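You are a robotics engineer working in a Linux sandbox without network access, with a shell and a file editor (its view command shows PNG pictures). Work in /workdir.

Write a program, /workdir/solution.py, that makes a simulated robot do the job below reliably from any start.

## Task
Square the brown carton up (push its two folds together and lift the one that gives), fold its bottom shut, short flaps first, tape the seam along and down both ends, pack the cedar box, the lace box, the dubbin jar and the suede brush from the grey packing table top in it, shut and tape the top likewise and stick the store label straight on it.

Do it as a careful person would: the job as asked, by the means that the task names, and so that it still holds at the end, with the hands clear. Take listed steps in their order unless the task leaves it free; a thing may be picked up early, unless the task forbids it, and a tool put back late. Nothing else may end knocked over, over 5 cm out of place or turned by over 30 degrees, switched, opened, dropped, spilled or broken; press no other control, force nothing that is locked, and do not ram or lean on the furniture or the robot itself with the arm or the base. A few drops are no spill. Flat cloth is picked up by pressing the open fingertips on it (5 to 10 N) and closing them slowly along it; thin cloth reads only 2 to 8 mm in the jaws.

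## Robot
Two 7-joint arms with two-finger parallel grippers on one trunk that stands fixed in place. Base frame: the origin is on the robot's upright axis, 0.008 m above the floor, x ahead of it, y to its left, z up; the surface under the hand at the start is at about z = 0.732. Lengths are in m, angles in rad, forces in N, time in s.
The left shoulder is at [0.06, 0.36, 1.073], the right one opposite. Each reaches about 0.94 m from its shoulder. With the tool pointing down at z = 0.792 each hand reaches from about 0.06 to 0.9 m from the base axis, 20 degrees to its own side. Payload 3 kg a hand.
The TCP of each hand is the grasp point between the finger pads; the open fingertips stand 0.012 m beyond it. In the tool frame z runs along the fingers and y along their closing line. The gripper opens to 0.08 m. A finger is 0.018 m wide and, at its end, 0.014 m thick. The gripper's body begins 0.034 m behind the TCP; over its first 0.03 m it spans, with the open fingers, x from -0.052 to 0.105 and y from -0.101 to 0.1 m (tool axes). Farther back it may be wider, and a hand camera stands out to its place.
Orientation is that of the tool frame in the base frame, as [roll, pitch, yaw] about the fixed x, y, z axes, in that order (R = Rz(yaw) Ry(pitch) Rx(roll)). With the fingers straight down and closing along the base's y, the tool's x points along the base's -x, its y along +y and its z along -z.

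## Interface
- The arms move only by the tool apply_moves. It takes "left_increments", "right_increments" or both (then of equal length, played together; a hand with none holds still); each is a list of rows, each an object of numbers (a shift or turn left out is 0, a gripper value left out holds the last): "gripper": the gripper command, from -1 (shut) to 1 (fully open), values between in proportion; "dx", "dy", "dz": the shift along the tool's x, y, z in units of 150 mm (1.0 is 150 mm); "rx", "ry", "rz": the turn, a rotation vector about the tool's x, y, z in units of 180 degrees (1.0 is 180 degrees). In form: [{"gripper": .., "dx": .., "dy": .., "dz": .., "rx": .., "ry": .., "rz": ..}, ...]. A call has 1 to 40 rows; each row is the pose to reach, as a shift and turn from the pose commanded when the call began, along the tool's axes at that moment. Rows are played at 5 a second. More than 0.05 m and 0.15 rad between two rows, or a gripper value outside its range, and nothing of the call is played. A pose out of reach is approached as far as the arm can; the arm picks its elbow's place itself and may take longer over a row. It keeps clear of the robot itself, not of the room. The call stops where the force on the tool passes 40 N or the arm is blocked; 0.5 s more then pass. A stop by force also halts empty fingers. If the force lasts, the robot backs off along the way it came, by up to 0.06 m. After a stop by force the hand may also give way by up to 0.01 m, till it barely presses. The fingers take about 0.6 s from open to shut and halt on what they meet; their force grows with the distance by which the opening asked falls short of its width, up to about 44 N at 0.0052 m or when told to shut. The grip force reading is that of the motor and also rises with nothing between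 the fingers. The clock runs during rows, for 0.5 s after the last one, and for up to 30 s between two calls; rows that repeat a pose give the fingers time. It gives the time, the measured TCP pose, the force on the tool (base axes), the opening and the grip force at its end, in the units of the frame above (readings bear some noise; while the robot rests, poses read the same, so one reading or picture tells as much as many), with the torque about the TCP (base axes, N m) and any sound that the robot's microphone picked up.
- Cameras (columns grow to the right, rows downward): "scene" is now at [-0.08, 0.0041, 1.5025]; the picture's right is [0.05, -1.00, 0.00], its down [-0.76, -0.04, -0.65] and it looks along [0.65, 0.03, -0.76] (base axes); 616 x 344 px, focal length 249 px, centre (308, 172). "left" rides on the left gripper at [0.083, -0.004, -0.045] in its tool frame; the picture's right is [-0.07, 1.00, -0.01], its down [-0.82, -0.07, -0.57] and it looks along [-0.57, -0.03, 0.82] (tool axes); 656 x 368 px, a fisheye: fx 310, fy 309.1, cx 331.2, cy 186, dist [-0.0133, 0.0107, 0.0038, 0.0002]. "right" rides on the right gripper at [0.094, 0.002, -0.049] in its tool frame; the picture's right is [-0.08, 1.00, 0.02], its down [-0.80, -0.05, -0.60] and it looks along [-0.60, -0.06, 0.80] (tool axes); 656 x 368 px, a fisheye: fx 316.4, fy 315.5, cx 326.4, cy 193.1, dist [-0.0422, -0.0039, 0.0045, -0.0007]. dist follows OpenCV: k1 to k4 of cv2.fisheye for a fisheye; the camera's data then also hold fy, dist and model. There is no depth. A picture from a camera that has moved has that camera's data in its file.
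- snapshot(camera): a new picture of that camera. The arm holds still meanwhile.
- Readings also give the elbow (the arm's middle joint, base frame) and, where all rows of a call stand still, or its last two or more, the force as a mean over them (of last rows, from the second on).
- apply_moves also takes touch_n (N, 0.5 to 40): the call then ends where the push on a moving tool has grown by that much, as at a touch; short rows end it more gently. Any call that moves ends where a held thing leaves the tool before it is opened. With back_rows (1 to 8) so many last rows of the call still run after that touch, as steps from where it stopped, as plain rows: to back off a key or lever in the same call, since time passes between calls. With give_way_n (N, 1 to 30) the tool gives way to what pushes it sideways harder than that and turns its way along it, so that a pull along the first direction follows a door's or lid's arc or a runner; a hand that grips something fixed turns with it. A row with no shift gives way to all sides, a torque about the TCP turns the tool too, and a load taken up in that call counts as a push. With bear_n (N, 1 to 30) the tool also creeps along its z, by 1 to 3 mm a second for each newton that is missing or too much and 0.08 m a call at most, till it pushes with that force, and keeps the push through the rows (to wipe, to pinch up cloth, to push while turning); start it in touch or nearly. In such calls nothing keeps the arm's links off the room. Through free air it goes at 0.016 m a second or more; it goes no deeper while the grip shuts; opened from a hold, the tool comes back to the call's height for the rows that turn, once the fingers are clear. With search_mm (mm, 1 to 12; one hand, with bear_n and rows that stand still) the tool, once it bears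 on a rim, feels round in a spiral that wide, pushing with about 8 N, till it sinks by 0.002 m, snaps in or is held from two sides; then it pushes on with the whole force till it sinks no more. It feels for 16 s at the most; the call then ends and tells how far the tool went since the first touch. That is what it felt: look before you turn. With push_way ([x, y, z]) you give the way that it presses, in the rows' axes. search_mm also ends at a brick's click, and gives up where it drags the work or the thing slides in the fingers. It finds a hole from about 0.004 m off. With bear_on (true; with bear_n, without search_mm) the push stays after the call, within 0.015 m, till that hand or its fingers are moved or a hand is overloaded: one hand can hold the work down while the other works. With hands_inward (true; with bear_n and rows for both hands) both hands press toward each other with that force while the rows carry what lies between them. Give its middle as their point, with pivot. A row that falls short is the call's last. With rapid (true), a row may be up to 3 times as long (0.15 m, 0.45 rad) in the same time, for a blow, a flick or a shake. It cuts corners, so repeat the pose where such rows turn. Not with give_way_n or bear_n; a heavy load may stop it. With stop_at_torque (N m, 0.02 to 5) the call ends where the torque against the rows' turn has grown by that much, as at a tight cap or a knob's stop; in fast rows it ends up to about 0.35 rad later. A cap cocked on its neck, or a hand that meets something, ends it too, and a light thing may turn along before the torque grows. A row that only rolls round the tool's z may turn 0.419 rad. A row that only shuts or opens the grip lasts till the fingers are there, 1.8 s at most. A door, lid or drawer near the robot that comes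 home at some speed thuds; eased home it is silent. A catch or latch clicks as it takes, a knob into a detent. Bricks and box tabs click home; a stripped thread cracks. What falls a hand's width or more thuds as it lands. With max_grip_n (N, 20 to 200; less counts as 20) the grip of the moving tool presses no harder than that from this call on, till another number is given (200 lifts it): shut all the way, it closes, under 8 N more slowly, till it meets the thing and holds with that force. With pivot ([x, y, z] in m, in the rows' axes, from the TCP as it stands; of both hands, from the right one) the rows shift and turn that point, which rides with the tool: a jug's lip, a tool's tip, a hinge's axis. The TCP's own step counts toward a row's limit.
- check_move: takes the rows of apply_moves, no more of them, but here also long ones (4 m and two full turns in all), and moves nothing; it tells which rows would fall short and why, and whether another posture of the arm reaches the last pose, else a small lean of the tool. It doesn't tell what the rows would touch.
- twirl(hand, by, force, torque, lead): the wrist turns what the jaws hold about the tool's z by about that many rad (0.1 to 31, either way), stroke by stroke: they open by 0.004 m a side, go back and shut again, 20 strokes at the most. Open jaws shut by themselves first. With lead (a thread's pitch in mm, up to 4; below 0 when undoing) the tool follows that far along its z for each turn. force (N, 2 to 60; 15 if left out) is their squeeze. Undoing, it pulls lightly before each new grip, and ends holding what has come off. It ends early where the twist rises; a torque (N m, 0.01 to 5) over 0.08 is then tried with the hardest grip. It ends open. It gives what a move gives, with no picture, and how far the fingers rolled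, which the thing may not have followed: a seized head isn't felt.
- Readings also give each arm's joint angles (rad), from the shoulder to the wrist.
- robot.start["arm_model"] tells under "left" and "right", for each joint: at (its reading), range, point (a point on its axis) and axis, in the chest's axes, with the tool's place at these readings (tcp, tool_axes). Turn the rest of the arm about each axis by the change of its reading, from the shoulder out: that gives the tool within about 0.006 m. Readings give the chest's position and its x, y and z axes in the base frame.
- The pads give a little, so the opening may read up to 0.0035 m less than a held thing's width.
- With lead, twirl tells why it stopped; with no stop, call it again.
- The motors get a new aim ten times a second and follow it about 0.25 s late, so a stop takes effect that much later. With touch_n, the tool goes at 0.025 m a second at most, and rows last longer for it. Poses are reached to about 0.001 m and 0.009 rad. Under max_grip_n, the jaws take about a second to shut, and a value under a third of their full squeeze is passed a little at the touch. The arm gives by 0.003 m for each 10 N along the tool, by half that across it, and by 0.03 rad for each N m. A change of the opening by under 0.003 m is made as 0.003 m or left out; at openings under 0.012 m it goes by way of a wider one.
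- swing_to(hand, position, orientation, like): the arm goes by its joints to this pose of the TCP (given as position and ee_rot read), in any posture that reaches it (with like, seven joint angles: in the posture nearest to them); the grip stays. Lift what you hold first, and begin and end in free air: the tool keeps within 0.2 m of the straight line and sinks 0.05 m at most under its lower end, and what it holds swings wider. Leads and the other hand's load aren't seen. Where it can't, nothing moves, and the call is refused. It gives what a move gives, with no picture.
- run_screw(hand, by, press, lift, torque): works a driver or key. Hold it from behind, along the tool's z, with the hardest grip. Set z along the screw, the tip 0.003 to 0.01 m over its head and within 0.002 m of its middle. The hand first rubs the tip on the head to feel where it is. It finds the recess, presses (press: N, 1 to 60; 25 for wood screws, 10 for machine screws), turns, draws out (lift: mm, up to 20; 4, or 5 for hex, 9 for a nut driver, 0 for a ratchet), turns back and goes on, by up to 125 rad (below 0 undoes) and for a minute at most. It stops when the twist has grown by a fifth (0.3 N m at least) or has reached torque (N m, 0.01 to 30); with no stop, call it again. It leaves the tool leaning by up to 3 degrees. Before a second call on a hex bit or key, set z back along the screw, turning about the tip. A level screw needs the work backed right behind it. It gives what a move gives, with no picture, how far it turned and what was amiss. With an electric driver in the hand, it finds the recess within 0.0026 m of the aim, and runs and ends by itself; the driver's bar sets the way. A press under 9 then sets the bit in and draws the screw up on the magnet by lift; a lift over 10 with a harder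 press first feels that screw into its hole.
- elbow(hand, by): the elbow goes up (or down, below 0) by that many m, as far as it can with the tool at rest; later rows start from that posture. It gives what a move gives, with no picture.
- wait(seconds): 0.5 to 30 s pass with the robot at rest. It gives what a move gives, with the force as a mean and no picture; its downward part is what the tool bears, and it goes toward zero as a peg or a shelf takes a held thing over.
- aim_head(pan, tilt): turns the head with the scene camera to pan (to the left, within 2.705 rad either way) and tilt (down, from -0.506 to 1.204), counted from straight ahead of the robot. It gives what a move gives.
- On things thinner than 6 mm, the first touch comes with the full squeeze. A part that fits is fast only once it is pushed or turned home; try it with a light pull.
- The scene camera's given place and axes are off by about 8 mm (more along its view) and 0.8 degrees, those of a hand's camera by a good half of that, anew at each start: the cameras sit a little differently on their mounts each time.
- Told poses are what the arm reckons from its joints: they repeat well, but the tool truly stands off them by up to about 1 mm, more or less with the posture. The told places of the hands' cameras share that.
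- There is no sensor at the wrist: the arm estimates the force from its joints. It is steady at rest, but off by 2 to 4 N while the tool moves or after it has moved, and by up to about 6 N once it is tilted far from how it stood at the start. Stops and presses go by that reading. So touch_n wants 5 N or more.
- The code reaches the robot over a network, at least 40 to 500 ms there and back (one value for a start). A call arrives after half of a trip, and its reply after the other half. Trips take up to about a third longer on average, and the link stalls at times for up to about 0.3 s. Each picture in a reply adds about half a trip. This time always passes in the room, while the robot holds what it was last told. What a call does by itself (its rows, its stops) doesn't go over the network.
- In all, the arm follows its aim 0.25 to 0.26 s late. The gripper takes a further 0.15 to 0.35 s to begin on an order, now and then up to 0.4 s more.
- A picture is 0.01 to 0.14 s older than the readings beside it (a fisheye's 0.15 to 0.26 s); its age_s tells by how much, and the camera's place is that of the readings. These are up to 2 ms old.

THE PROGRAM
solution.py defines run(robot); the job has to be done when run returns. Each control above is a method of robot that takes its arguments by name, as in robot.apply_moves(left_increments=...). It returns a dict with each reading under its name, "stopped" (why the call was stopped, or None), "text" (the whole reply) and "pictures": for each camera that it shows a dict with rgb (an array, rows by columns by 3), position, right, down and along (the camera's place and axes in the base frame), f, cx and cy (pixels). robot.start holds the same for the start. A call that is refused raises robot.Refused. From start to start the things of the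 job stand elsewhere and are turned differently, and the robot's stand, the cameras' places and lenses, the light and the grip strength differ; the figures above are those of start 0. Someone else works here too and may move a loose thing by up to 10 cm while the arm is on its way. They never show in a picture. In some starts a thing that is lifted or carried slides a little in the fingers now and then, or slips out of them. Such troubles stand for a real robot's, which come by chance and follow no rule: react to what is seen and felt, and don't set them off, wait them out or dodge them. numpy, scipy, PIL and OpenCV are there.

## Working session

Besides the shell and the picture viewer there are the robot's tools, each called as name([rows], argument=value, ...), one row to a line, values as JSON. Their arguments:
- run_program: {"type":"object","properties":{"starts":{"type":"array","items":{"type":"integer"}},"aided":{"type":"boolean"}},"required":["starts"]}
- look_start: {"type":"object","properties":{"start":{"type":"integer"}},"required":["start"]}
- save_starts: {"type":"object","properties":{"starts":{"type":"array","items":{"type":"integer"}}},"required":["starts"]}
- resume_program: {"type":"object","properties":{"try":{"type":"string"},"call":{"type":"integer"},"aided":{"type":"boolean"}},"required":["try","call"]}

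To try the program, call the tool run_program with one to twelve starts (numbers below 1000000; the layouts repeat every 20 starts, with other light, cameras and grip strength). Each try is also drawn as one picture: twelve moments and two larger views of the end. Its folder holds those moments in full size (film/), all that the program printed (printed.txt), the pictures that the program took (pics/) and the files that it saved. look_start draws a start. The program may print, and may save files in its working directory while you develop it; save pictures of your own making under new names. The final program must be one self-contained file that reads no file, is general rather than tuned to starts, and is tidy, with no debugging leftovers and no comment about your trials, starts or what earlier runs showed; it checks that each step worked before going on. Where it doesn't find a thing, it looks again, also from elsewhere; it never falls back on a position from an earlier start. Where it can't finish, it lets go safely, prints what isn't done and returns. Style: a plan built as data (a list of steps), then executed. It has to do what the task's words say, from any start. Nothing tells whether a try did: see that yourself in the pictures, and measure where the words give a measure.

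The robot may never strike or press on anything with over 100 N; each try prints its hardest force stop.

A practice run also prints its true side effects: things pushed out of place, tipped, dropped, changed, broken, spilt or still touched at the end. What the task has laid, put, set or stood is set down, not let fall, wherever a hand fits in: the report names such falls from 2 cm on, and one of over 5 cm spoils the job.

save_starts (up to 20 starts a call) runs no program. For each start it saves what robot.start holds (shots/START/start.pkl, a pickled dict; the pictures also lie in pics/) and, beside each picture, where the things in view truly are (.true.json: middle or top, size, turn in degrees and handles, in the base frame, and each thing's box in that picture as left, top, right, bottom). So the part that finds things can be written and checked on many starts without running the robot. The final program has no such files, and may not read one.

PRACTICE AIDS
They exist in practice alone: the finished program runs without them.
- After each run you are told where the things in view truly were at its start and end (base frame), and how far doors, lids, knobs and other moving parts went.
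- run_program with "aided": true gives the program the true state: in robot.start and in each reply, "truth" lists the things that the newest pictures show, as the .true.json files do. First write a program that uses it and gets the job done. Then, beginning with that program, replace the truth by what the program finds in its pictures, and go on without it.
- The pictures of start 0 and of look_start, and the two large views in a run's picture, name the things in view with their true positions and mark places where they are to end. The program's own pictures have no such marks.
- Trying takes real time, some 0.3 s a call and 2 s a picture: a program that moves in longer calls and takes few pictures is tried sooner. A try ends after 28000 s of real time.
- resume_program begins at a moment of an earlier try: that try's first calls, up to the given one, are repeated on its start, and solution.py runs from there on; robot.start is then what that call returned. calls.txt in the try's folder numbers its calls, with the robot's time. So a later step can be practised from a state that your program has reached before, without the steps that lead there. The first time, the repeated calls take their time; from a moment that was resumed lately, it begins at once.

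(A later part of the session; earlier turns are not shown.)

run_program(starts=[113,115,116,119,118,111,114,103], aided=true)

```text
start 113: the program ran to its end; ended at 1053 s after 579 calls; force stops 0; side effects: none; picture: runs/088_start113/film.png
truly, at the start (base frame, m): brown carton middle [0.45, 0.117, 0.746], turned -69.0 degrees; cedar box middle [0.621, 0.551, 0.763], turned -12.0 degrees; brown carton inside top [0.408, 0.101, 0.823], turned -69.0 degrees; lace box middle [0.605, 0.301, 0.758], turned 87.0 degrees; dubbin jar middle [0.514, 0.465, 0.767], turned 62.0 degrees; suede brush middle [0.454, 0.321, 0.761], turned 11.0 degrees; store label middle [0.644, -0.357, 0.82], turned -73.0 degrees; brown carton back bottom flap middle [0.42, -0.055, 0.756], turned to 0.0 degrees (shut 90.0, open 0.0); brown carton back wall middle [0.503, -0.023, 0.756], turned to 178.0 degrees (shut 90.0, open 0.0); brown carton front bottom flap middle [0.367, 0.086, 0.746], turned to 0.0 degrees (shut 90.0, open 0.0); red tape gun middle [0.512, -0.213, 0.774], turned 14.0 degrees; brown carton left bottom flap middle [0.358, 0.12, 0.753], turned to 0.0 degrees (shut 90.0, open 0.0); brown carton back top flap middle [0.586, 0.008, 0.756], turned to 0.0 degrees (shut 90.0, open 0.0); brown carton left wall middle [0.437, 0.15, 0.753], turned to 2.0 degrees (shut 90.0, open 0.0); brown carton left top flap middle [0.517, 0.18, 0.753], turned to 0.0 degrees (shut 90.0, open 0.0); store box lid middle [0.851, 0.539, 0.871], turned -82.0 degrees
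truly, at the end (base frame, m): brown carton middle [0.55, 0.034, 0.797], turned -177.0 degrees; store label middle [0.543, 0.073, 0.85], turned -87.0 degrees
truly, parts that move: brown carton back bottom flap turns from 90 (shut) to 0 (open) degrees: 0 at the start, -1.9 to 90.3 on the way, 90.1 at the end; brown carton back wall turns from 90 (shut) to 0 (open) degrees: 178 at the start, 52.6 to 178 on the way, 92.5 at the end; brown carton front bottom flap turns from 90 (shut) to 0 (open) degrees: 0 at the start, -2.3 to 90.3 on the way, 90 at the end; brown carton left bottom flap turns from 90 (shut) to 0 (open) degrees: 0 at the start, 0 to 96.6 on the way, 89.7 at the end; brown carton back top flap turns from 90 (shut) to 0 (open) degrees: 0 at the start, -49.6 to 90.3 on the way, 90.3 at the end; brown carton left wall turns from 90 (shut) to 0 (open) degrees: 2 at the start, 2 to 127.4 on the way, 87.5 at the end; brown carton left top flap turns from 90 (shut) to 0 (open) degrees: 0 at the start, 0 to 96.6 on the way, 90 at the end; brown carton right bottom flap turns from 90 (shut) to 0 (open) degrees: -0 at the start, -0 to 98.4 on the way, 89.8 at the end
Trying to pack the suede brush: the suede brush does not stay where it is seen
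Trying to pack the lace box: the left hand is empty
Trying to pack the lace box: the left hand is empty
Trying to pack the dubbin jar: the left hand is empty
The carton is packed, taped and labelled.

start 115: the program ran to its end; ended at 776 s after 557 calls; force stops 1, the hardest at 40 N; side effects: none; picture: runs/088_start115/film.png
truly, at the start (base frame, m): brown carton middle [0.592, 0.039, 0.742], turned -52.0 degrees; cedar box middle [0.571, 0.498, 0.759], turned -10.0 degrees; brown carton inside top [0.557, 0.012, 0.819], turned -52.0 degrees; lace box middle [0.783, 0.421, 0.754], turned 18.0 degrees; dubbin jar middle [0.655, 0.27, 0.763], turned 43.0 degrees; suede brush middle [0.56, 0.288, 0.757], turned -93.0 degrees; store label middle [0.51, -0.435, 0.816], turned -95.0 degrees; brown carton left bottom flap middle [0.504, 0.015, 0.749], turned to 0.0 degrees (shut 90.0, open 0.0); brown carton front bottom flap middle [0.522, -0.015, 0.742], turned to 0.0 degrees (shut 90.0, open 0.0); brown carton left wall middle [0.571, 0.067, 0.749], turned to 2.0 degrees (shut 90.0, open 0.0); brown carton back bottom flap middle [0.614, -0.134, 0.751], turned to 0.0 degrees (shut 90.0, open 0.0); red tape gun middle [0.526, -0.265, 0.77], turned 5.0 degrees; brown carton left top flap middle [0.638, 0.119, 0.749], turned to 0.0 degrees (shut 90.0, open 0.0); brown carton back wall middle [0.684, -0.079, 0.751], turned to 178.0 degrees (shut 90.0, open 0.0); brown carton front top flap middle [0.662, 0.094, 0.742], turned to 0.0 degrees (shut 90.0, open 0.0)
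truly, at the end (base frame, m): brown carton middle [0.523, -0.012, 0.867], turned 4.0 degrees; cedar box middle [0.571, 0.498, 0.759], turned -10.0 degrees; brown carton inside top [0.518, 0.065, 0.912], turned 4.0 degrees; lace box middle [0.783, 0.421, 0.754], turned 18.0 degrees; dubbin jar middle [0.716, 0.31, 0.763], turned 66.0 degrees; suede brush middle [0.483, 0.386, 0.757], turned -99.0 degrees; store label middle [0.51, -0.436, 0.816], turned -95.0 degrees; brown carton front bottom flap middle [0.521, 0.019, 0.941], turned to 52.9 degrees (shut 90.0, open 0.0); brown carton back bottom flap middle [0.521, 0.111, 0.941], turned to 53.0 degrees (shut 90.0, open 0.0); brown carton left bottom flap middle [0.447, 0.059, 0.915], turned to 88.8 degrees (shut 90.0, open 0.0); brown carton right bottom flap middle [0.594, 0.071, 0.915], turned to 88.8 degrees (shut 90.0, open 0.0); brown carton left wall middle [0.409, 0.058, 0.867], turned to 87.5 degrees (shut 90.0, open 0.0); brown carton back wall middle [0.519, 0.142, 0.867], turned to 92.5 degrees (shut 90.0, open 0.0); brown carton right wall middle [0.633, 0.072, 0.867], turned to 87.5 degrees (shut 90.0, open 0.0); brown carton left top flap middle [0.409, 0.058, 0.782], turned to 0.3 degrees (shut 90.0, open 0.0); brown carton front top flap middle [0.523, -0.011, 0.778], turned to 1.3 degrees (shut 90.0, open 0.0)
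truly, parts that move: brown carton left bottom flap turns from 90 (shut) to 0 (open) degrees: 0 at the start, 0 to 96.2 on the way, 88.8 at the end; brown carton front bottom flap turns from 90 (shut) to 0 (open) degrees: 0 at the start, -2.4 to 90.3 on the way, 52.9 at the end; brown carton left wall turns from 90 (shut) to 0 (open) degrees: 2 at the start, 2 to 127.3 on the way, 87.5 at the end; brown carton back bottom flap turns from 90 (shut) to 0 (open) degrees: 0 at the start, -1.9 to 90.3 on the way, 53 at the end; brown carton left top flap turns from 90 (shut) to 0 (open) degrees: 0 at the start, 0 to 0.3 on the way, 0.3 at the end; brown carton back wall turns from 90 (shut) to 0 (open) degrees: 178 at the start, 52.7 to 178 on the way, 92.5 at the end; brown carton front top flap turns from 90 (shut) to 0 (open) degrees: 0 at the start, 0 to 6.7 on the way, 1.3 at the end; brown carton back top flap turns from 90 (shut) to 0 (open) degrees: 0 at the start, -0.7 to 1.3 on the way, 0.3 at the end
Trying to tape the bottom: stopped in row 5 (right hand): the force on the tool passed its limit at 40 N (the readings are from after the stop); the commanded pose is now the measured one
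Trying to tape the bottom: the tape gun does not stay where it is seen
Trying to tape the bottom: the tape gun does not stay where it is seen
Trying to tape the bottom: the tape gun does not stay where it is seen
Trying to tape the bottom: the tape gun does not stay where it is seen
Trying to tape the bottom: the tape gun does not stay where it is seen
Not done: tape the bottom; turn the carton over; bend the long top flaps out; pack the suede brush; pack the cedar box; pack the lace box; pack the dubbin jar; fold the short top flaps; fold the long top flaps; tape the top; stick the label on; take the hands away

start 116: the program ran to its end; ended at 1004 s after 455 calls; force stops 0; side effects: none; picture: runs/088_start116/film.png
truly, at the start (base frame, m): brown carton middle [0.573, 0.106, 0.75], turned -81.0 degrees; cedar box middle [0.597, 0.357, 0.766], turned -94.0 degrees; brown carton inside top [0.529, 0.099, 0.827], turned -81.0 degrees; lace box middle [0.707, 0.281, 0.761], turned -54.0 degrees; dubbin jar middle [0.385, 0.531, 0.77], turned -122.0 degrees; suede brush middle [0.428, 0.329, 0.764], turned 116.0 degrees; store label middle [0.609, -0.449, 0.823], turned -43.0 degrees; brown carton back bottom flap middle [0.51, -0.056, 0.759], turned to 0.0 degrees (shut 90.0, open 0.0); brown carton back wall middle [0.598, -0.042, 0.759], turned to 178.0 degrees (shut 90.0, open 0.0); brown carton front bottom flap middle [0.486, 0.092, 0.75], turned to 0.0 degrees (shut 90.0, open 0.0); brown carton left wall middle [0.568, 0.141, 0.756], turned to 2.0 degrees (shut 90.0, open 0.0); brown carton left bottom flap middle [0.484, 0.127, 0.756], turned to 0.0 degrees (shut 90.0, open 0.0); red tape gun middle [0.638, -0.219, 0.777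], turned -6.0 degrees; brown carton back top flap middle [0.685, -0.027, 0.759], turned to 0.0 degrees (shut 90.0, open 0.0); brown carton left top flap middle [0.652, 0.155, 0.756], turned to 0.0 degrees (shut 90.0, open 0.0); brown carton front top flap middle [0.661, 0.121, 0.75], turned to 0.0 degrees (shut 90.0, open 0.0)
truly, at the end (base frame, m): brown carton middle [0.549, 0.004, 0.801], turned -175.0 degrees; store label middle [0.54, 0.043, 0.853], turned -85.0 degrees; label feeder middle [0.635, -0.421, 0.786], turned -43.0 degrees
truly, parts that move: brown carton back bottom flap turns from 90 (shut) to 0 (open) degrees: 0 at the start, -1.9 to 90.3 on the way, 90 at the end; brown carton back wall turns from 90 (shut) to 0 (open) degrees: 178 at the start, 52.5 to 178 on the way, 92.5 at the end; brown carton front bottom flap turns from 90 (shut) to 0 (open) degrees: 0 at the start, -2.3 to 90.3 on the way, 90 at the end; brown carton left wall turns from 90 (shut) to 0 (open) degrees: 2 at the start, 2 to 127.5 on the way, 87.5 at the end; brown carton left bottom flap turns from 90 (shut) to 0 (open) degrees: 0 at the start, 0 to 98.5 on the way, 89.8 at the end; brown carton back top flap turns from 90 (shut) to 0 (open) degrees: 0 at the start, -49.4 to 90.3 on the way, 90.2 at the end; brown carton left top flap turns from 90 (shut) to 0 (open) degrees: 0 at the start, 0 to 97.6 on the way, 90 at the end; brown carton front top flap turns from 90 (shut) to 0 (open) degrees: 0 at the start, -48.9 to 90.3 on the way, 90.3 at the end
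The carton is packed, taped and labelled.

start 119: the program ran to its end; ended at 886 s after 483 calls; force stops 0; side effects: none; picture: runs/088_start119/film.png
truly, at the start (base frame, m): brown carton middle [0.515, -0.057, 0.733], turned -128.0 degrees; cedar box middle [0.574, 0.293, 0.749], turned -7.0 degrees; brown carton inside top [0.48, -0.029, 0.81], turned -128.0 degrees; lace box middle [0.488, 0.208, 0.744], turned 69.0 degrees; dubbin jar middle [0.722, 0.308, 0.753], turned -48.0 degrees; suede brush middle [0.718, 0.129, 0.747], turned 91.0 degrees; store label middle [0.46, -0.544, 0.806], turned -97.0 degrees; brown carton left bottom flap middle [0.47, 0.023, 0.739], turned to 0.0 degrees (shut 90.0, open 0.0); brown carton front bottom flap middle [0.445, -0.002, 0.733], turned to 0.0 degrees (shut 90.0, open 0.0); brown carton left wall middle [0.537, -0.029, 0.739], turned to 2.0 degrees (shut 90.0, open 0.0); leaflet middle [0.89, -0.165, 0.864], turned -91.0 degrees; brown carton left top flap middle [0.603, -0.082, 0.739], turned to 0.0 degrees (shut 90.0, open 0.0); brown carton front top flap middle [0.585, -0.112, 0.733], turned to 0.0 degrees (shut 90.0, open 0.0); brown carton back top flap middle [0.492, -0.229, 0.742], turned to 0.0 degrees (shut 90.0, open 0.0); red tape gun middle [0.474, -0.357, 0.76], turned -14.0 degrees; brown carton back wall middle [0.422, -0.174, 0.742], turned to 178.0 degrees (shut 90.0, open 0.0)
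truly, at the end (base frame, m): brown carton middle [0.528, 0.003, 0.784], turned -178.0 degrees; store label middle [0.524, 0.043, 0.836], turned -87.0 degrees; label feeder middle [0.497, -0.548, 0.769], turned -97.0 degrees; red tape gun middle [0.476, -0.361, 0.76], turned -14.0 degrees
truly, parts that move: brown carton left bottom flap turns from 90 (shut) to 0 (open) degrees: 0 at the start, 0 to 96.2 on the way, 89.7 at the end; brown carton front bottom flap turns from 90 (shut) to 0 (open) degrees: 0 at the start, -2.4 to 90.3 on the way, 90 at the end; brown carton left wall turns from 90 (shut) to 0 (open) degrees: 2 at the start, 2 to 127.6 on the way, 87.5 at the end; brown carton left top flap turns from 90 (shut) to 0 (open) degrees: 0 at the start, 0 to 97.3 on the way, 90 at the end; brown carton front top flap turns from 90 (shut) to 0 (open) degrees: 0 at the start, -48.9 to 90.3 on the way, 90.3 at the end; brown carton back top flap turns from 90 (shut) to 0 (open) degrees: 0 at the start, -49.1 to 90.3 on the way, 90.3 at the end; brown carton back wall turns from 90 (shut) to 0 (open) degrees: 178 at the start, 52.4 to 178 on the way, 92.5 at the end; brown carton right wall turns from 90 (shut) to 0 (open) degrees: 2 at the start, 2 to 127.6 on the way, 87.5 at the end
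The carton is packed, taped and labelled.

start 118: the program ran to its end; ended at 1042 s after 631 calls; force stops 1, the hardest at 40 N; side effects: none; picture: runs/088_start118/film.png
truly, at the start (base frame, m): brown carton middle [0.603, 0.359, 0.734], turned -67.0 degrees; cedar box middle [0.501, 0.753, 0.75], turned 26.0 degrees; brown carton inside top [0.562, 0.342, 0.81], turned -67.0 degrees; lace box middle [0.61, 0.561, 0.745], turned -102.0 degrees; dubbin jar middle [0.422, 0.525, 0.754], turned -81.0 degrees; suede brush middle [0.36, 0.639, 0.748], turned 148.0 degrees; store label middle [0.725, -0.202, 0.807], turned -43.0 degrees; red tape gun middle [0.625, 0.023, 0.761], turned -8.0 degrees; brown carton back bottom flap middle [0.579, 0.187, 0.743], turned to 0.0 degrees (shut 90.0, open 0.0); brown carton back wall middle [0.661, 0.221, 0.743], turned to 178.0 degrees (shut 90.0, open 0.0); brown carton left bottom flap middle [0.511, 0.359, 0.74], turned to 0.0 degrees (shut 90.0, open 0.0); brown carton left wall middle [0.589, 0.392, 0.74], turned to 2.0 degrees (shut 90.0, open 0.0); brown carton front bottom flap middle [0.521, 0.325, 0.734], turned to 0.0 degrees (shut 90.0, open 0.0); brown carton back top flap middle [0.743, 0.255, 0.743], turned to 0.0 degrees (shut 90.0, open 0.0); brown carton left top flap middle [0.668, 0.424, 0.74], turned to 0.0 degrees (shut 90.0, open 0.0); brown carton front top flap middle [0.685, 0.394, 0.734], turned to 0.0 degrees (shut 90.0, open 0.0)
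truly, at the end (base frame, m): brown carton middle [0.511, 0.141, 0.784], turned -168.0 degrees; store label middle [0.449, 0.17, 0.838], turned -76.0 degrees; brown carton back top flap middle [0.481, 0.252, 0.835], turned to 90.3 degrees (shut 90.0, open 0.0); brown carton back wall middle [0.474, 0.29, 0.784], turned to 92.5 degrees (shut 90.0, open 0.0); brown carton left top flap middle [0.565, 0.229, 0.831], turned to 90.0 degrees (shut 90.0, open 0.0); brown carton right top flap middle [0.42, 0.202, 0.831], turned to 90.0 degrees (shut 90.0, open 0.0); brown carton front top flap middle [0.504, 0.178, 0.835], turned to 90.3 degrees (shut 90.0, open 0.0); brown carton left wall middle [0.602, 0.239, 0.784], turned to 87.5 degrees (shut 90.0, open 0.0); brown carton right wall middle [0.383, 0.192, 0.784], turned to 87.5 degrees (shut 90.0, open 0.0)
truly, parts that move: brown carton back bottom flap turns from 90 (shut) to 0 (open) degrees: 0 at the start, -2 to 90.3 on the way, 90.1 at the end; brown carton back wall turns from 90 (shut) to 0 (open) degrees: 178 at the start, 52.9 to 178 on the way, 92.5 at the end; brown carton left bottom flap turns from 90 (shut) to 0 (open) degrees: 0 at the start, 0 to 99.3 on the way, 89.7 at the end; brown carton left wall turns from 90 (shut) to 0 (open) degrees: 2 at the start, 2 to 127.1 on the way, 87.5 at the end; brown carton front bottom flap turns from 90 (shut) to 0 (open) degrees: 0 at the start, -2.4 to 90.3 on the way, 90 at the end; brown carton back top flap turns from 90 (shut) to 0 (open) degrees: 0 at the start, -50 to 90.3 on the way, 90.3 at the end; brown carton left top flap turns from 90 (shut) to 0 (open) degrees: 0 at the start, 0 to 97.9 on the way, 90 at the end; brown carton front top flap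 turns from 90 (shut) to 0 (open) degrees: 0 at the start, -49 to 90.3 on the way, 90.3 at the end
Trying to square the carton up: the fold does not give
Trying to square the carton up: the fold does not give
Trying to stick the label on: stopped in row 3 (left hand): the force on the tool passed its limit at 40 N (the readings are from after the stop); the commanded pose is now the measured one
Trying to stick the label on: the label is nowhere to be seen
Trying to stick the label on: the label is nowhere to be seen
Trying to stick the label on: the label is nowhere to be seen
Trying to stick the label on: the label is nowhere to be seen
Trying to stick the label on: the label is nowhere to be seen
Not done: stick the label on; take the hands away

start 111: the program ran to its end; ended at 526 s after 344 calls; force stops 0; side effects: kit gun on the floor; picture: runs/088_start111/film.png
truly, at the start (base frame, m): brown carton middle [0.45, 0.145, 0.746], turned -98.0 degrees; cedar box middle [0.512, 0.431, 0.762], turned -165.0 degrees; brown carton inside top [0.406, 0.151, 0.823], turned -98.0 degrees; lace box middle [0.611, 0.337, 0.757], turned 40.0 degrees; dubbin jar middle [0.468, 0.33, 0.767], turned -58.0 degrees; suede brush middle [0.721, 0.472, 0.76], turned -84.0 degrees; store label middle [0.523, -0.374, 0.819], turned -116.0 degrees; brown carton back top flap middle [0.518, -0.016, 0.755], turned to 0.0 degrees (shut 90.0, open 0.0); brown carton back wall middle [0.43, -0.004, 0.755], turned to 178.0 degrees (shut 90.0, open 0.0); brown carton back bottom flap middle [0.342, 0.009, 0.755], turned to 0.0 degrees (shut 90.0, open 0.0); brown carton front top flap middle [0.538, 0.132, 0.746], turned to 0.0 degrees (shut 90.0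, open 0.0); brown carton left top flap middle [0.539, 0.168, 0.753], turned to 0.0 degrees (shut 90.0, open 0.0); brown carton left wall middle [0.455, 0.18, 0.753], turned to 2.0 degrees (shut 90.0, open 0.0); brown carton front bottom flap middle [0.363, 0.157, 0.746], turned to 0.0 degrees (shut 90.0, open 0.0); brown carton left bottom flap middle [0.371, 0.191, 0.753], turned to 0.0 degrees (shut 90.0, open 0.0); red tape gun middle [0.551, -0.207, 0.773], turned -17.0 degrees
truly, at the end (base frame, m): brown carton middle [0.559, -0.017, 0.871], turned 8.0 degrees; cedar box middle [0.512, 0.431, 0.762], turned -165.0 degrees; brown carton inside top [0.548, 0.059, 0.915], turned 8.0 degrees; lace box middle [0.62, 0.356, 0.757], turned 59.0 degrees; dubbin jar middle [0.468, 0.33, 0.767], turned -58.0 degrees; suede brush middle [0.671, 0.479, 0.76], turned -86.0 degrees; store label middle [0.523, -0.374, 0.819], turned -116.0 degrees; brown carton left bottom flap middle [0.479, 0.047, 0.918], turned to 90.0 degrees (shut 90.0, open 0.0); brown carton front bottom flap middle [0.554, 0.02, 0.921], turned to 90.3 degrees (shut 90.0, open 0.0); brown carton back bottom flap middle [0.55, 0.098, 0.921], turned to 90.3 degrees (shut 90.0, open 0.0); brown carton right bottom flap middle [0.624, 0.071, 0.918], turned to 90.0 degrees (shut 90.0, open 0.0); brown carton left wall middle [0.441, 0.044, 0.871], turned to 87.4 degrees (shut 90.0, open 0.0); brown carton back wall middle [0.544, 0.136, 0.871], turned to 92.6 degrees (shut 90.0, open 0.0); brown carton right wall middle [0.662, 0.074, 0.871], turned to 87.4 degrees (shut 90.0, open 0.0); brown carton left top flap middle [0.441, 0.044, 0.786], turned to -0.1 degrees (shut 90.0, open 0.0); brown carton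 front top flap middle [0.559, -0.017, 0.782], turned to 1.2 degrees (shut 90.0, open 0.0)
truly, parts that move: brown carton back top flap turns from 90 (shut) to 0 (open) degrees: 0 at the start, -0.5 to 1 on the way, -0.5 at the end; brown carton back wall turns from 90 (shut) to 0 (open) degrees: 178 at the start, 53 to 178 on the way, 92.6 at the end; brown carton back bottom flap turns from 90 (shut) to 0 (open) degrees: 0 at the start, -1.9 to 90.3 on the way, 90.3 at the end; brown carton front top flap turns from 90 (shut) to 0 (open) degrees: 0 at the start, 0 to 6.3 on the way, 1.2 at the end; brown carton left top flap turns from 90 (shut) to 0 (open) degrees: 0 at the start, -0.1 to 0 on the way, -0.1 at the end; brown carton left wall turns from 90 (shut) to 0 (open) degrees: 2 at the start, 2 to 127 on the way, 87.4 at the end; brown carton front bottom flap turns from 90 (shut) to 0 (open) degrees: 0 at the start, -2.4 to 90.3 on the way, 90.3 at the end; brown carton left bottom flap turns from 90 (shut) to 0 (open) degrees: 0 at the start, 0 to 96.7 on the way, 90 at the end
Trying to tape the bottom: the gun has slid in the fingers
Trying to tape the bottom: the roller does not bear on the carton
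While freeing the right hand: stopped in row 3 (left hand): the arm was blocked; the commanded pose is now the measured one
Trying to tape the bottom: the tape gun is nowhere to be seen
Trying to tape the bottom: the tape gun is nowhere to be seen
Trying to tape the bottom: the tape gun is nowhere to be seen
Trying to tape the bottom: the tape gun is nowhere to be seen
Not done: tape the bottom; turn the carton over; bend the long top flaps out; pack the suede brush; pack the cedar box; pack the lace box; pack the dubbin jar; fold the short top flaps; fold the long top flaps; tape the top; stick the label on; take the hands away

start 114: the program ran to its end; ended at 963 s after 514 calls; force stops 0; side effects: kit dubbin is still touched; kit dubbin was dropped, not set down; dubbin jar was let fall 30 cm into its place; picture: runs/088_start114/film.png
truly, at the start (base frame, m): brown carton middle [0.674, 0.003, 0.739], turned -76.0 degrees; cedar box middle [0.731, 0.35, 0.755], turned 171.0 degrees; brown carton inside top [0.631, -0.008, 0.815], turned -76.0 degrees; lace box middle [0.766, 0.243, 0.75], turned 123.0 degrees; dubbin jar middle [0.424, 0.098, 0.759], turned -125.0 degrees; suede brush middle [0.583, 0.23, 0.753], turned -171.0 degrees; store label middle [0.383, -0.528, 0.812], turned -118.0 degrees; brown carton back bottom flap middle [0.624, -0.164, 0.748], turned to 0.0 degrees (shut 90.0, open 0.0); red tape gun middle [0.549, -0.37, 0.766], turned -45.0 degrees; brown carton back wall middle [0.71, -0.142, 0.748], turned to 178.0 degrees (shut 90.0, open 0.0); brown carton front bottom flap middle [0.588, -0.018, 0.739], turned to 0.0 degrees (shut 90.0, open 0.0); brown carton left bottom flap middle [0.583, 0.017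, 0.745], turned to 0.0 degrees (shut 90.0, open 0.0); brown carton back top flap middle [0.797, -0.121, 0.748], turned to 0.0 degrees (shut 90.0, open 0.0); brown carton left wall middle [0.666, 0.037, 0.745], turned to 2.0 degrees (shut 90.0, open 0.0); label feeder middle [0.417, -0.546, 0.774], turned -118.0 degrees; brown carton front top flap middle [0.76, 0.025, 0.739], turned to 0.0 degrees (shut 90.0, open 0.0)
truly, at the end (base frame, m): brown carton middle [0.557, 0.003, 0.789], turned -179.0 degrees; cedar box middle [0.559, 0.086, 0.759], turned 91.0 degrees; brown carton inside top [0.556, 0.079, 0.745], turned -179.0 degrees; lace box middle [0.498, 0.078, 0.789], turned 92.0 degrees; dubbin jar middle [0.419, -0.169, 1.075], turned -107.0 degrees; suede brush middle [0.497, 0.081, 0.76], turned -96.0 degrees; store label middle [0.383, -0.528, 0.812], turned -118.0 degrees; brown carton front top flap middle [0.558, -0.026, 0.865], turned to -48.7 degrees (shut 90.0, open 0.0); brown carton right top flap middle [0.44, 0.077, 0.874], turned to -1.5 degrees (shut 90.0, open 0.0); brown carton right wall middle [0.441, 0.077, 0.789], turned to 87.5 degrees (shut 90.0, open 0.0); red tape gun middle [0.547, -0.369, 0.766], turned -44.0 degrees; brown carton left top flap middle [0.664, 0.082, 0.874], turned to 0.0 degrees (shut 90.0, open 0.0); brown carton right bottom flap middle [0.479, 0.079, 0.742], turned to 89.9 degrees (shut 90.0, open 0.0); brown carton front bottom flap middle [0.556, 0.041, 0.739], turned to 90.2 degrees (shut 90.0, open 0.0); brown carton back top flap middle [0.547, 0.185, 0.865], turned to -49.2 degrees (shut 90.0, open 0.0); label feeder middle [0.417, -0.546, 0.774], turned -118.0 degrees
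truly, parts that move: brown carton back bottom flap turns from 90 (shut) to 0 (open) degrees: 0 at the start, -2 to 90.3 on the way, 90.2 at the end; brown carton back wall turns from 90 (shut) to 0 (open) degrees: 178 at the start, 52.8 to 178 on the way, 92.5 at the end; brown carton front bottom flap turns from 90 (shut) to 0 (open) degrees: 0 at the start, -2.5 to 90.3 on the way, 90.2 at the end; brown carton left bottom flap turns from 90 (shut) to 0 (open) degrees: 0 at the start, 0 to 100.1 on the way, 89.9 at the end; brown carton back top flap turns from 90 (shut) to 0 (open) degrees: 0 at the start, -49.2 to 1.2 on the way, -49.2 at the end; brown carton left wall turns from 90 (shut) to 0 (open) degrees: 2 at the start, 2 to 127.2 on the way, 87.5 at the end; brown carton front top flap turns from 90 (shut) to 0 (open) degrees: 0 at the start, -48.7 to 12.5 on the way, -48.7 at the end; brown carton right bottom flap turns from 90 (shut) to 0 (open) degrees: -0 at the start, -0 to 96.3 on the way, 89.9 at the end
Trying to tape the bottom: the right hand is empty
Trying to tape the bottom: out of reach
Trying to pack the dubbin jar: out of reach
While freeing the left hand: out of reach
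While freeing the right hand: out of reach
While raising the left hand: out of reach
Trying to pack the dubbin jar: out of reach
While freeing the left hand: out of reach
While raising the left hand: out of reach
Trying to pack the dubbin jar: out of reach
Trying to pack the dubbin jar: out of reach
While freeing the left hand: out of reach
While freeing the right hand: out of reach
While raising the left hand: out of reach
Trying to pack the dubbin jar: out of reach
While freeing the left hand: out of reach
While raising the left hand: out of reach
Trying to pack the dubbin jar: out of reach
While freeing the left hand: out of reach
Not done: pack the dubbin jar; fold the short top flaps; fold the long top flaps; tape the top; stick the label on; take the hands away

start 103: the program ran to its end; ended at 951 s after 489 calls; force stops 0; side effects: none; picture: runs/088_start103/film.png
truly, at the start (base frame, m): cedar box middle [0.641, 0.515, 0.763], turned -10.0 degrees; brown carton inside top [0.641, 0.315, 0.823], turned -173.0 degrees; lace box middle [0.527, 0.458, 0.758], turned -99.0 degrees; dubbin jar middle [0.558, 0.667, 0.767], turned 76.0 degrees; suede brush middle [0.43, 0.589, 0.761], turned -93.0 degrees; store label middle [0.671, -0.254, 0.82], turned -76.0 degrees; brown carton back top flap middle [0.508, 0.164, 0.756], turned to 0.0 degrees (shut 90.0, open 0.0); brown carton right top flap middle [0.473, 0.164, 0.749], turned to -0.0 degrees (shut 90.0, open 0.0); brown carton front top flap middle [0.657, 0.182, 0.747], turned to 0.0 degrees (shut 90.0, open 0.0); brown carton left top flap middle [0.691, 0.19, 0.753], turned to 0.0 degrees (shut 90.0, open 0.0); brown carton back wall middle [0.498, 0.252, 0.756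], turned to 178.0 degrees (shut 90.0, open 0.0); red tape gun middle [0.643, -0.103, 0.774], turned 24.0 degrees; brown carton right wall middle [0.463, 0.248, 0.749], turned to 2.0 degrees (shut 90.0, open 0.0); brown carton right bottom flap middle [0.453, 0.332, 0.749], turned to -0.0 degrees (shut 90.0, open 0.0); brown carton left wall middle [0.681, 0.274, 0.753], turned to 2.0 degrees (shut 90.0, open 0.0); brown carton back bottom flap middle [0.487, 0.34, 0.756], turned to 0.0 degrees (shut 90.0, open 0.0)
truly, at the end (base frame, m): brown carton middle [0.514, 0.105, 0.797], turned -171.0 degrees; store label middle [0.505, 0.144, 0.85], turned -82.0 degrees; brown carton back top flap middle [0.49, 0.218, 0.848], turned to 90.3 degrees (shut 90.0, open 0.0); brown carton back wall middle [0.485, 0.256, 0.797], turned to 92.5 degrees (shut 90.0, open 0.0); brown carton right top flap middle [0.426, 0.171, 0.844], turned to 90.0 degrees (shut 90.0, open 0.0)
truly, parts that move: brown carton back top flap turns from 90 (shut) to 0 (open) degrees: 0 at the start, -49.2 to 90.3 on the way, 90.3 at the end; brown carton right top flap turns from 90 (shut) to 0 (open) degrees: -0 at the start, -0.1 to 96.9 on the way, 90 at the end; brown carton front top flap turns from 90 (shut) to 0 (open) degrees: 0 at the start, -48.7 to 90.3 on the way, 90.3 at the end; brown carton left top flap turns from 90 (shut) to 0 (open) degrees: 0 at the start, 0 to 97.5 on the way, 90 at the end; brown carton back wall turns from 90 (shut) to 0 (open) degrees: 178 at the start, 53 to 178 on the way, 92.5 at the end; brown carton right wall turns from 90 (shut) to 0 (open) degrees: 2 at the start, 2 to 127 on the way, 87.5 at the end; brown carton right bottom flap turns from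 90 (shut) to 0 (open) degrees: -0 at the start, -0 to 97.5 on the way, 89.8 at the end; brown carton left wall turns from 90 (shut) to 0 (open) degrees: 2 at the start, 2 to 127 on the way, 87.5 at the end
Trying to pack the dubbin jar: the left hand is empty
The carton is packed, taped and labelled.
```

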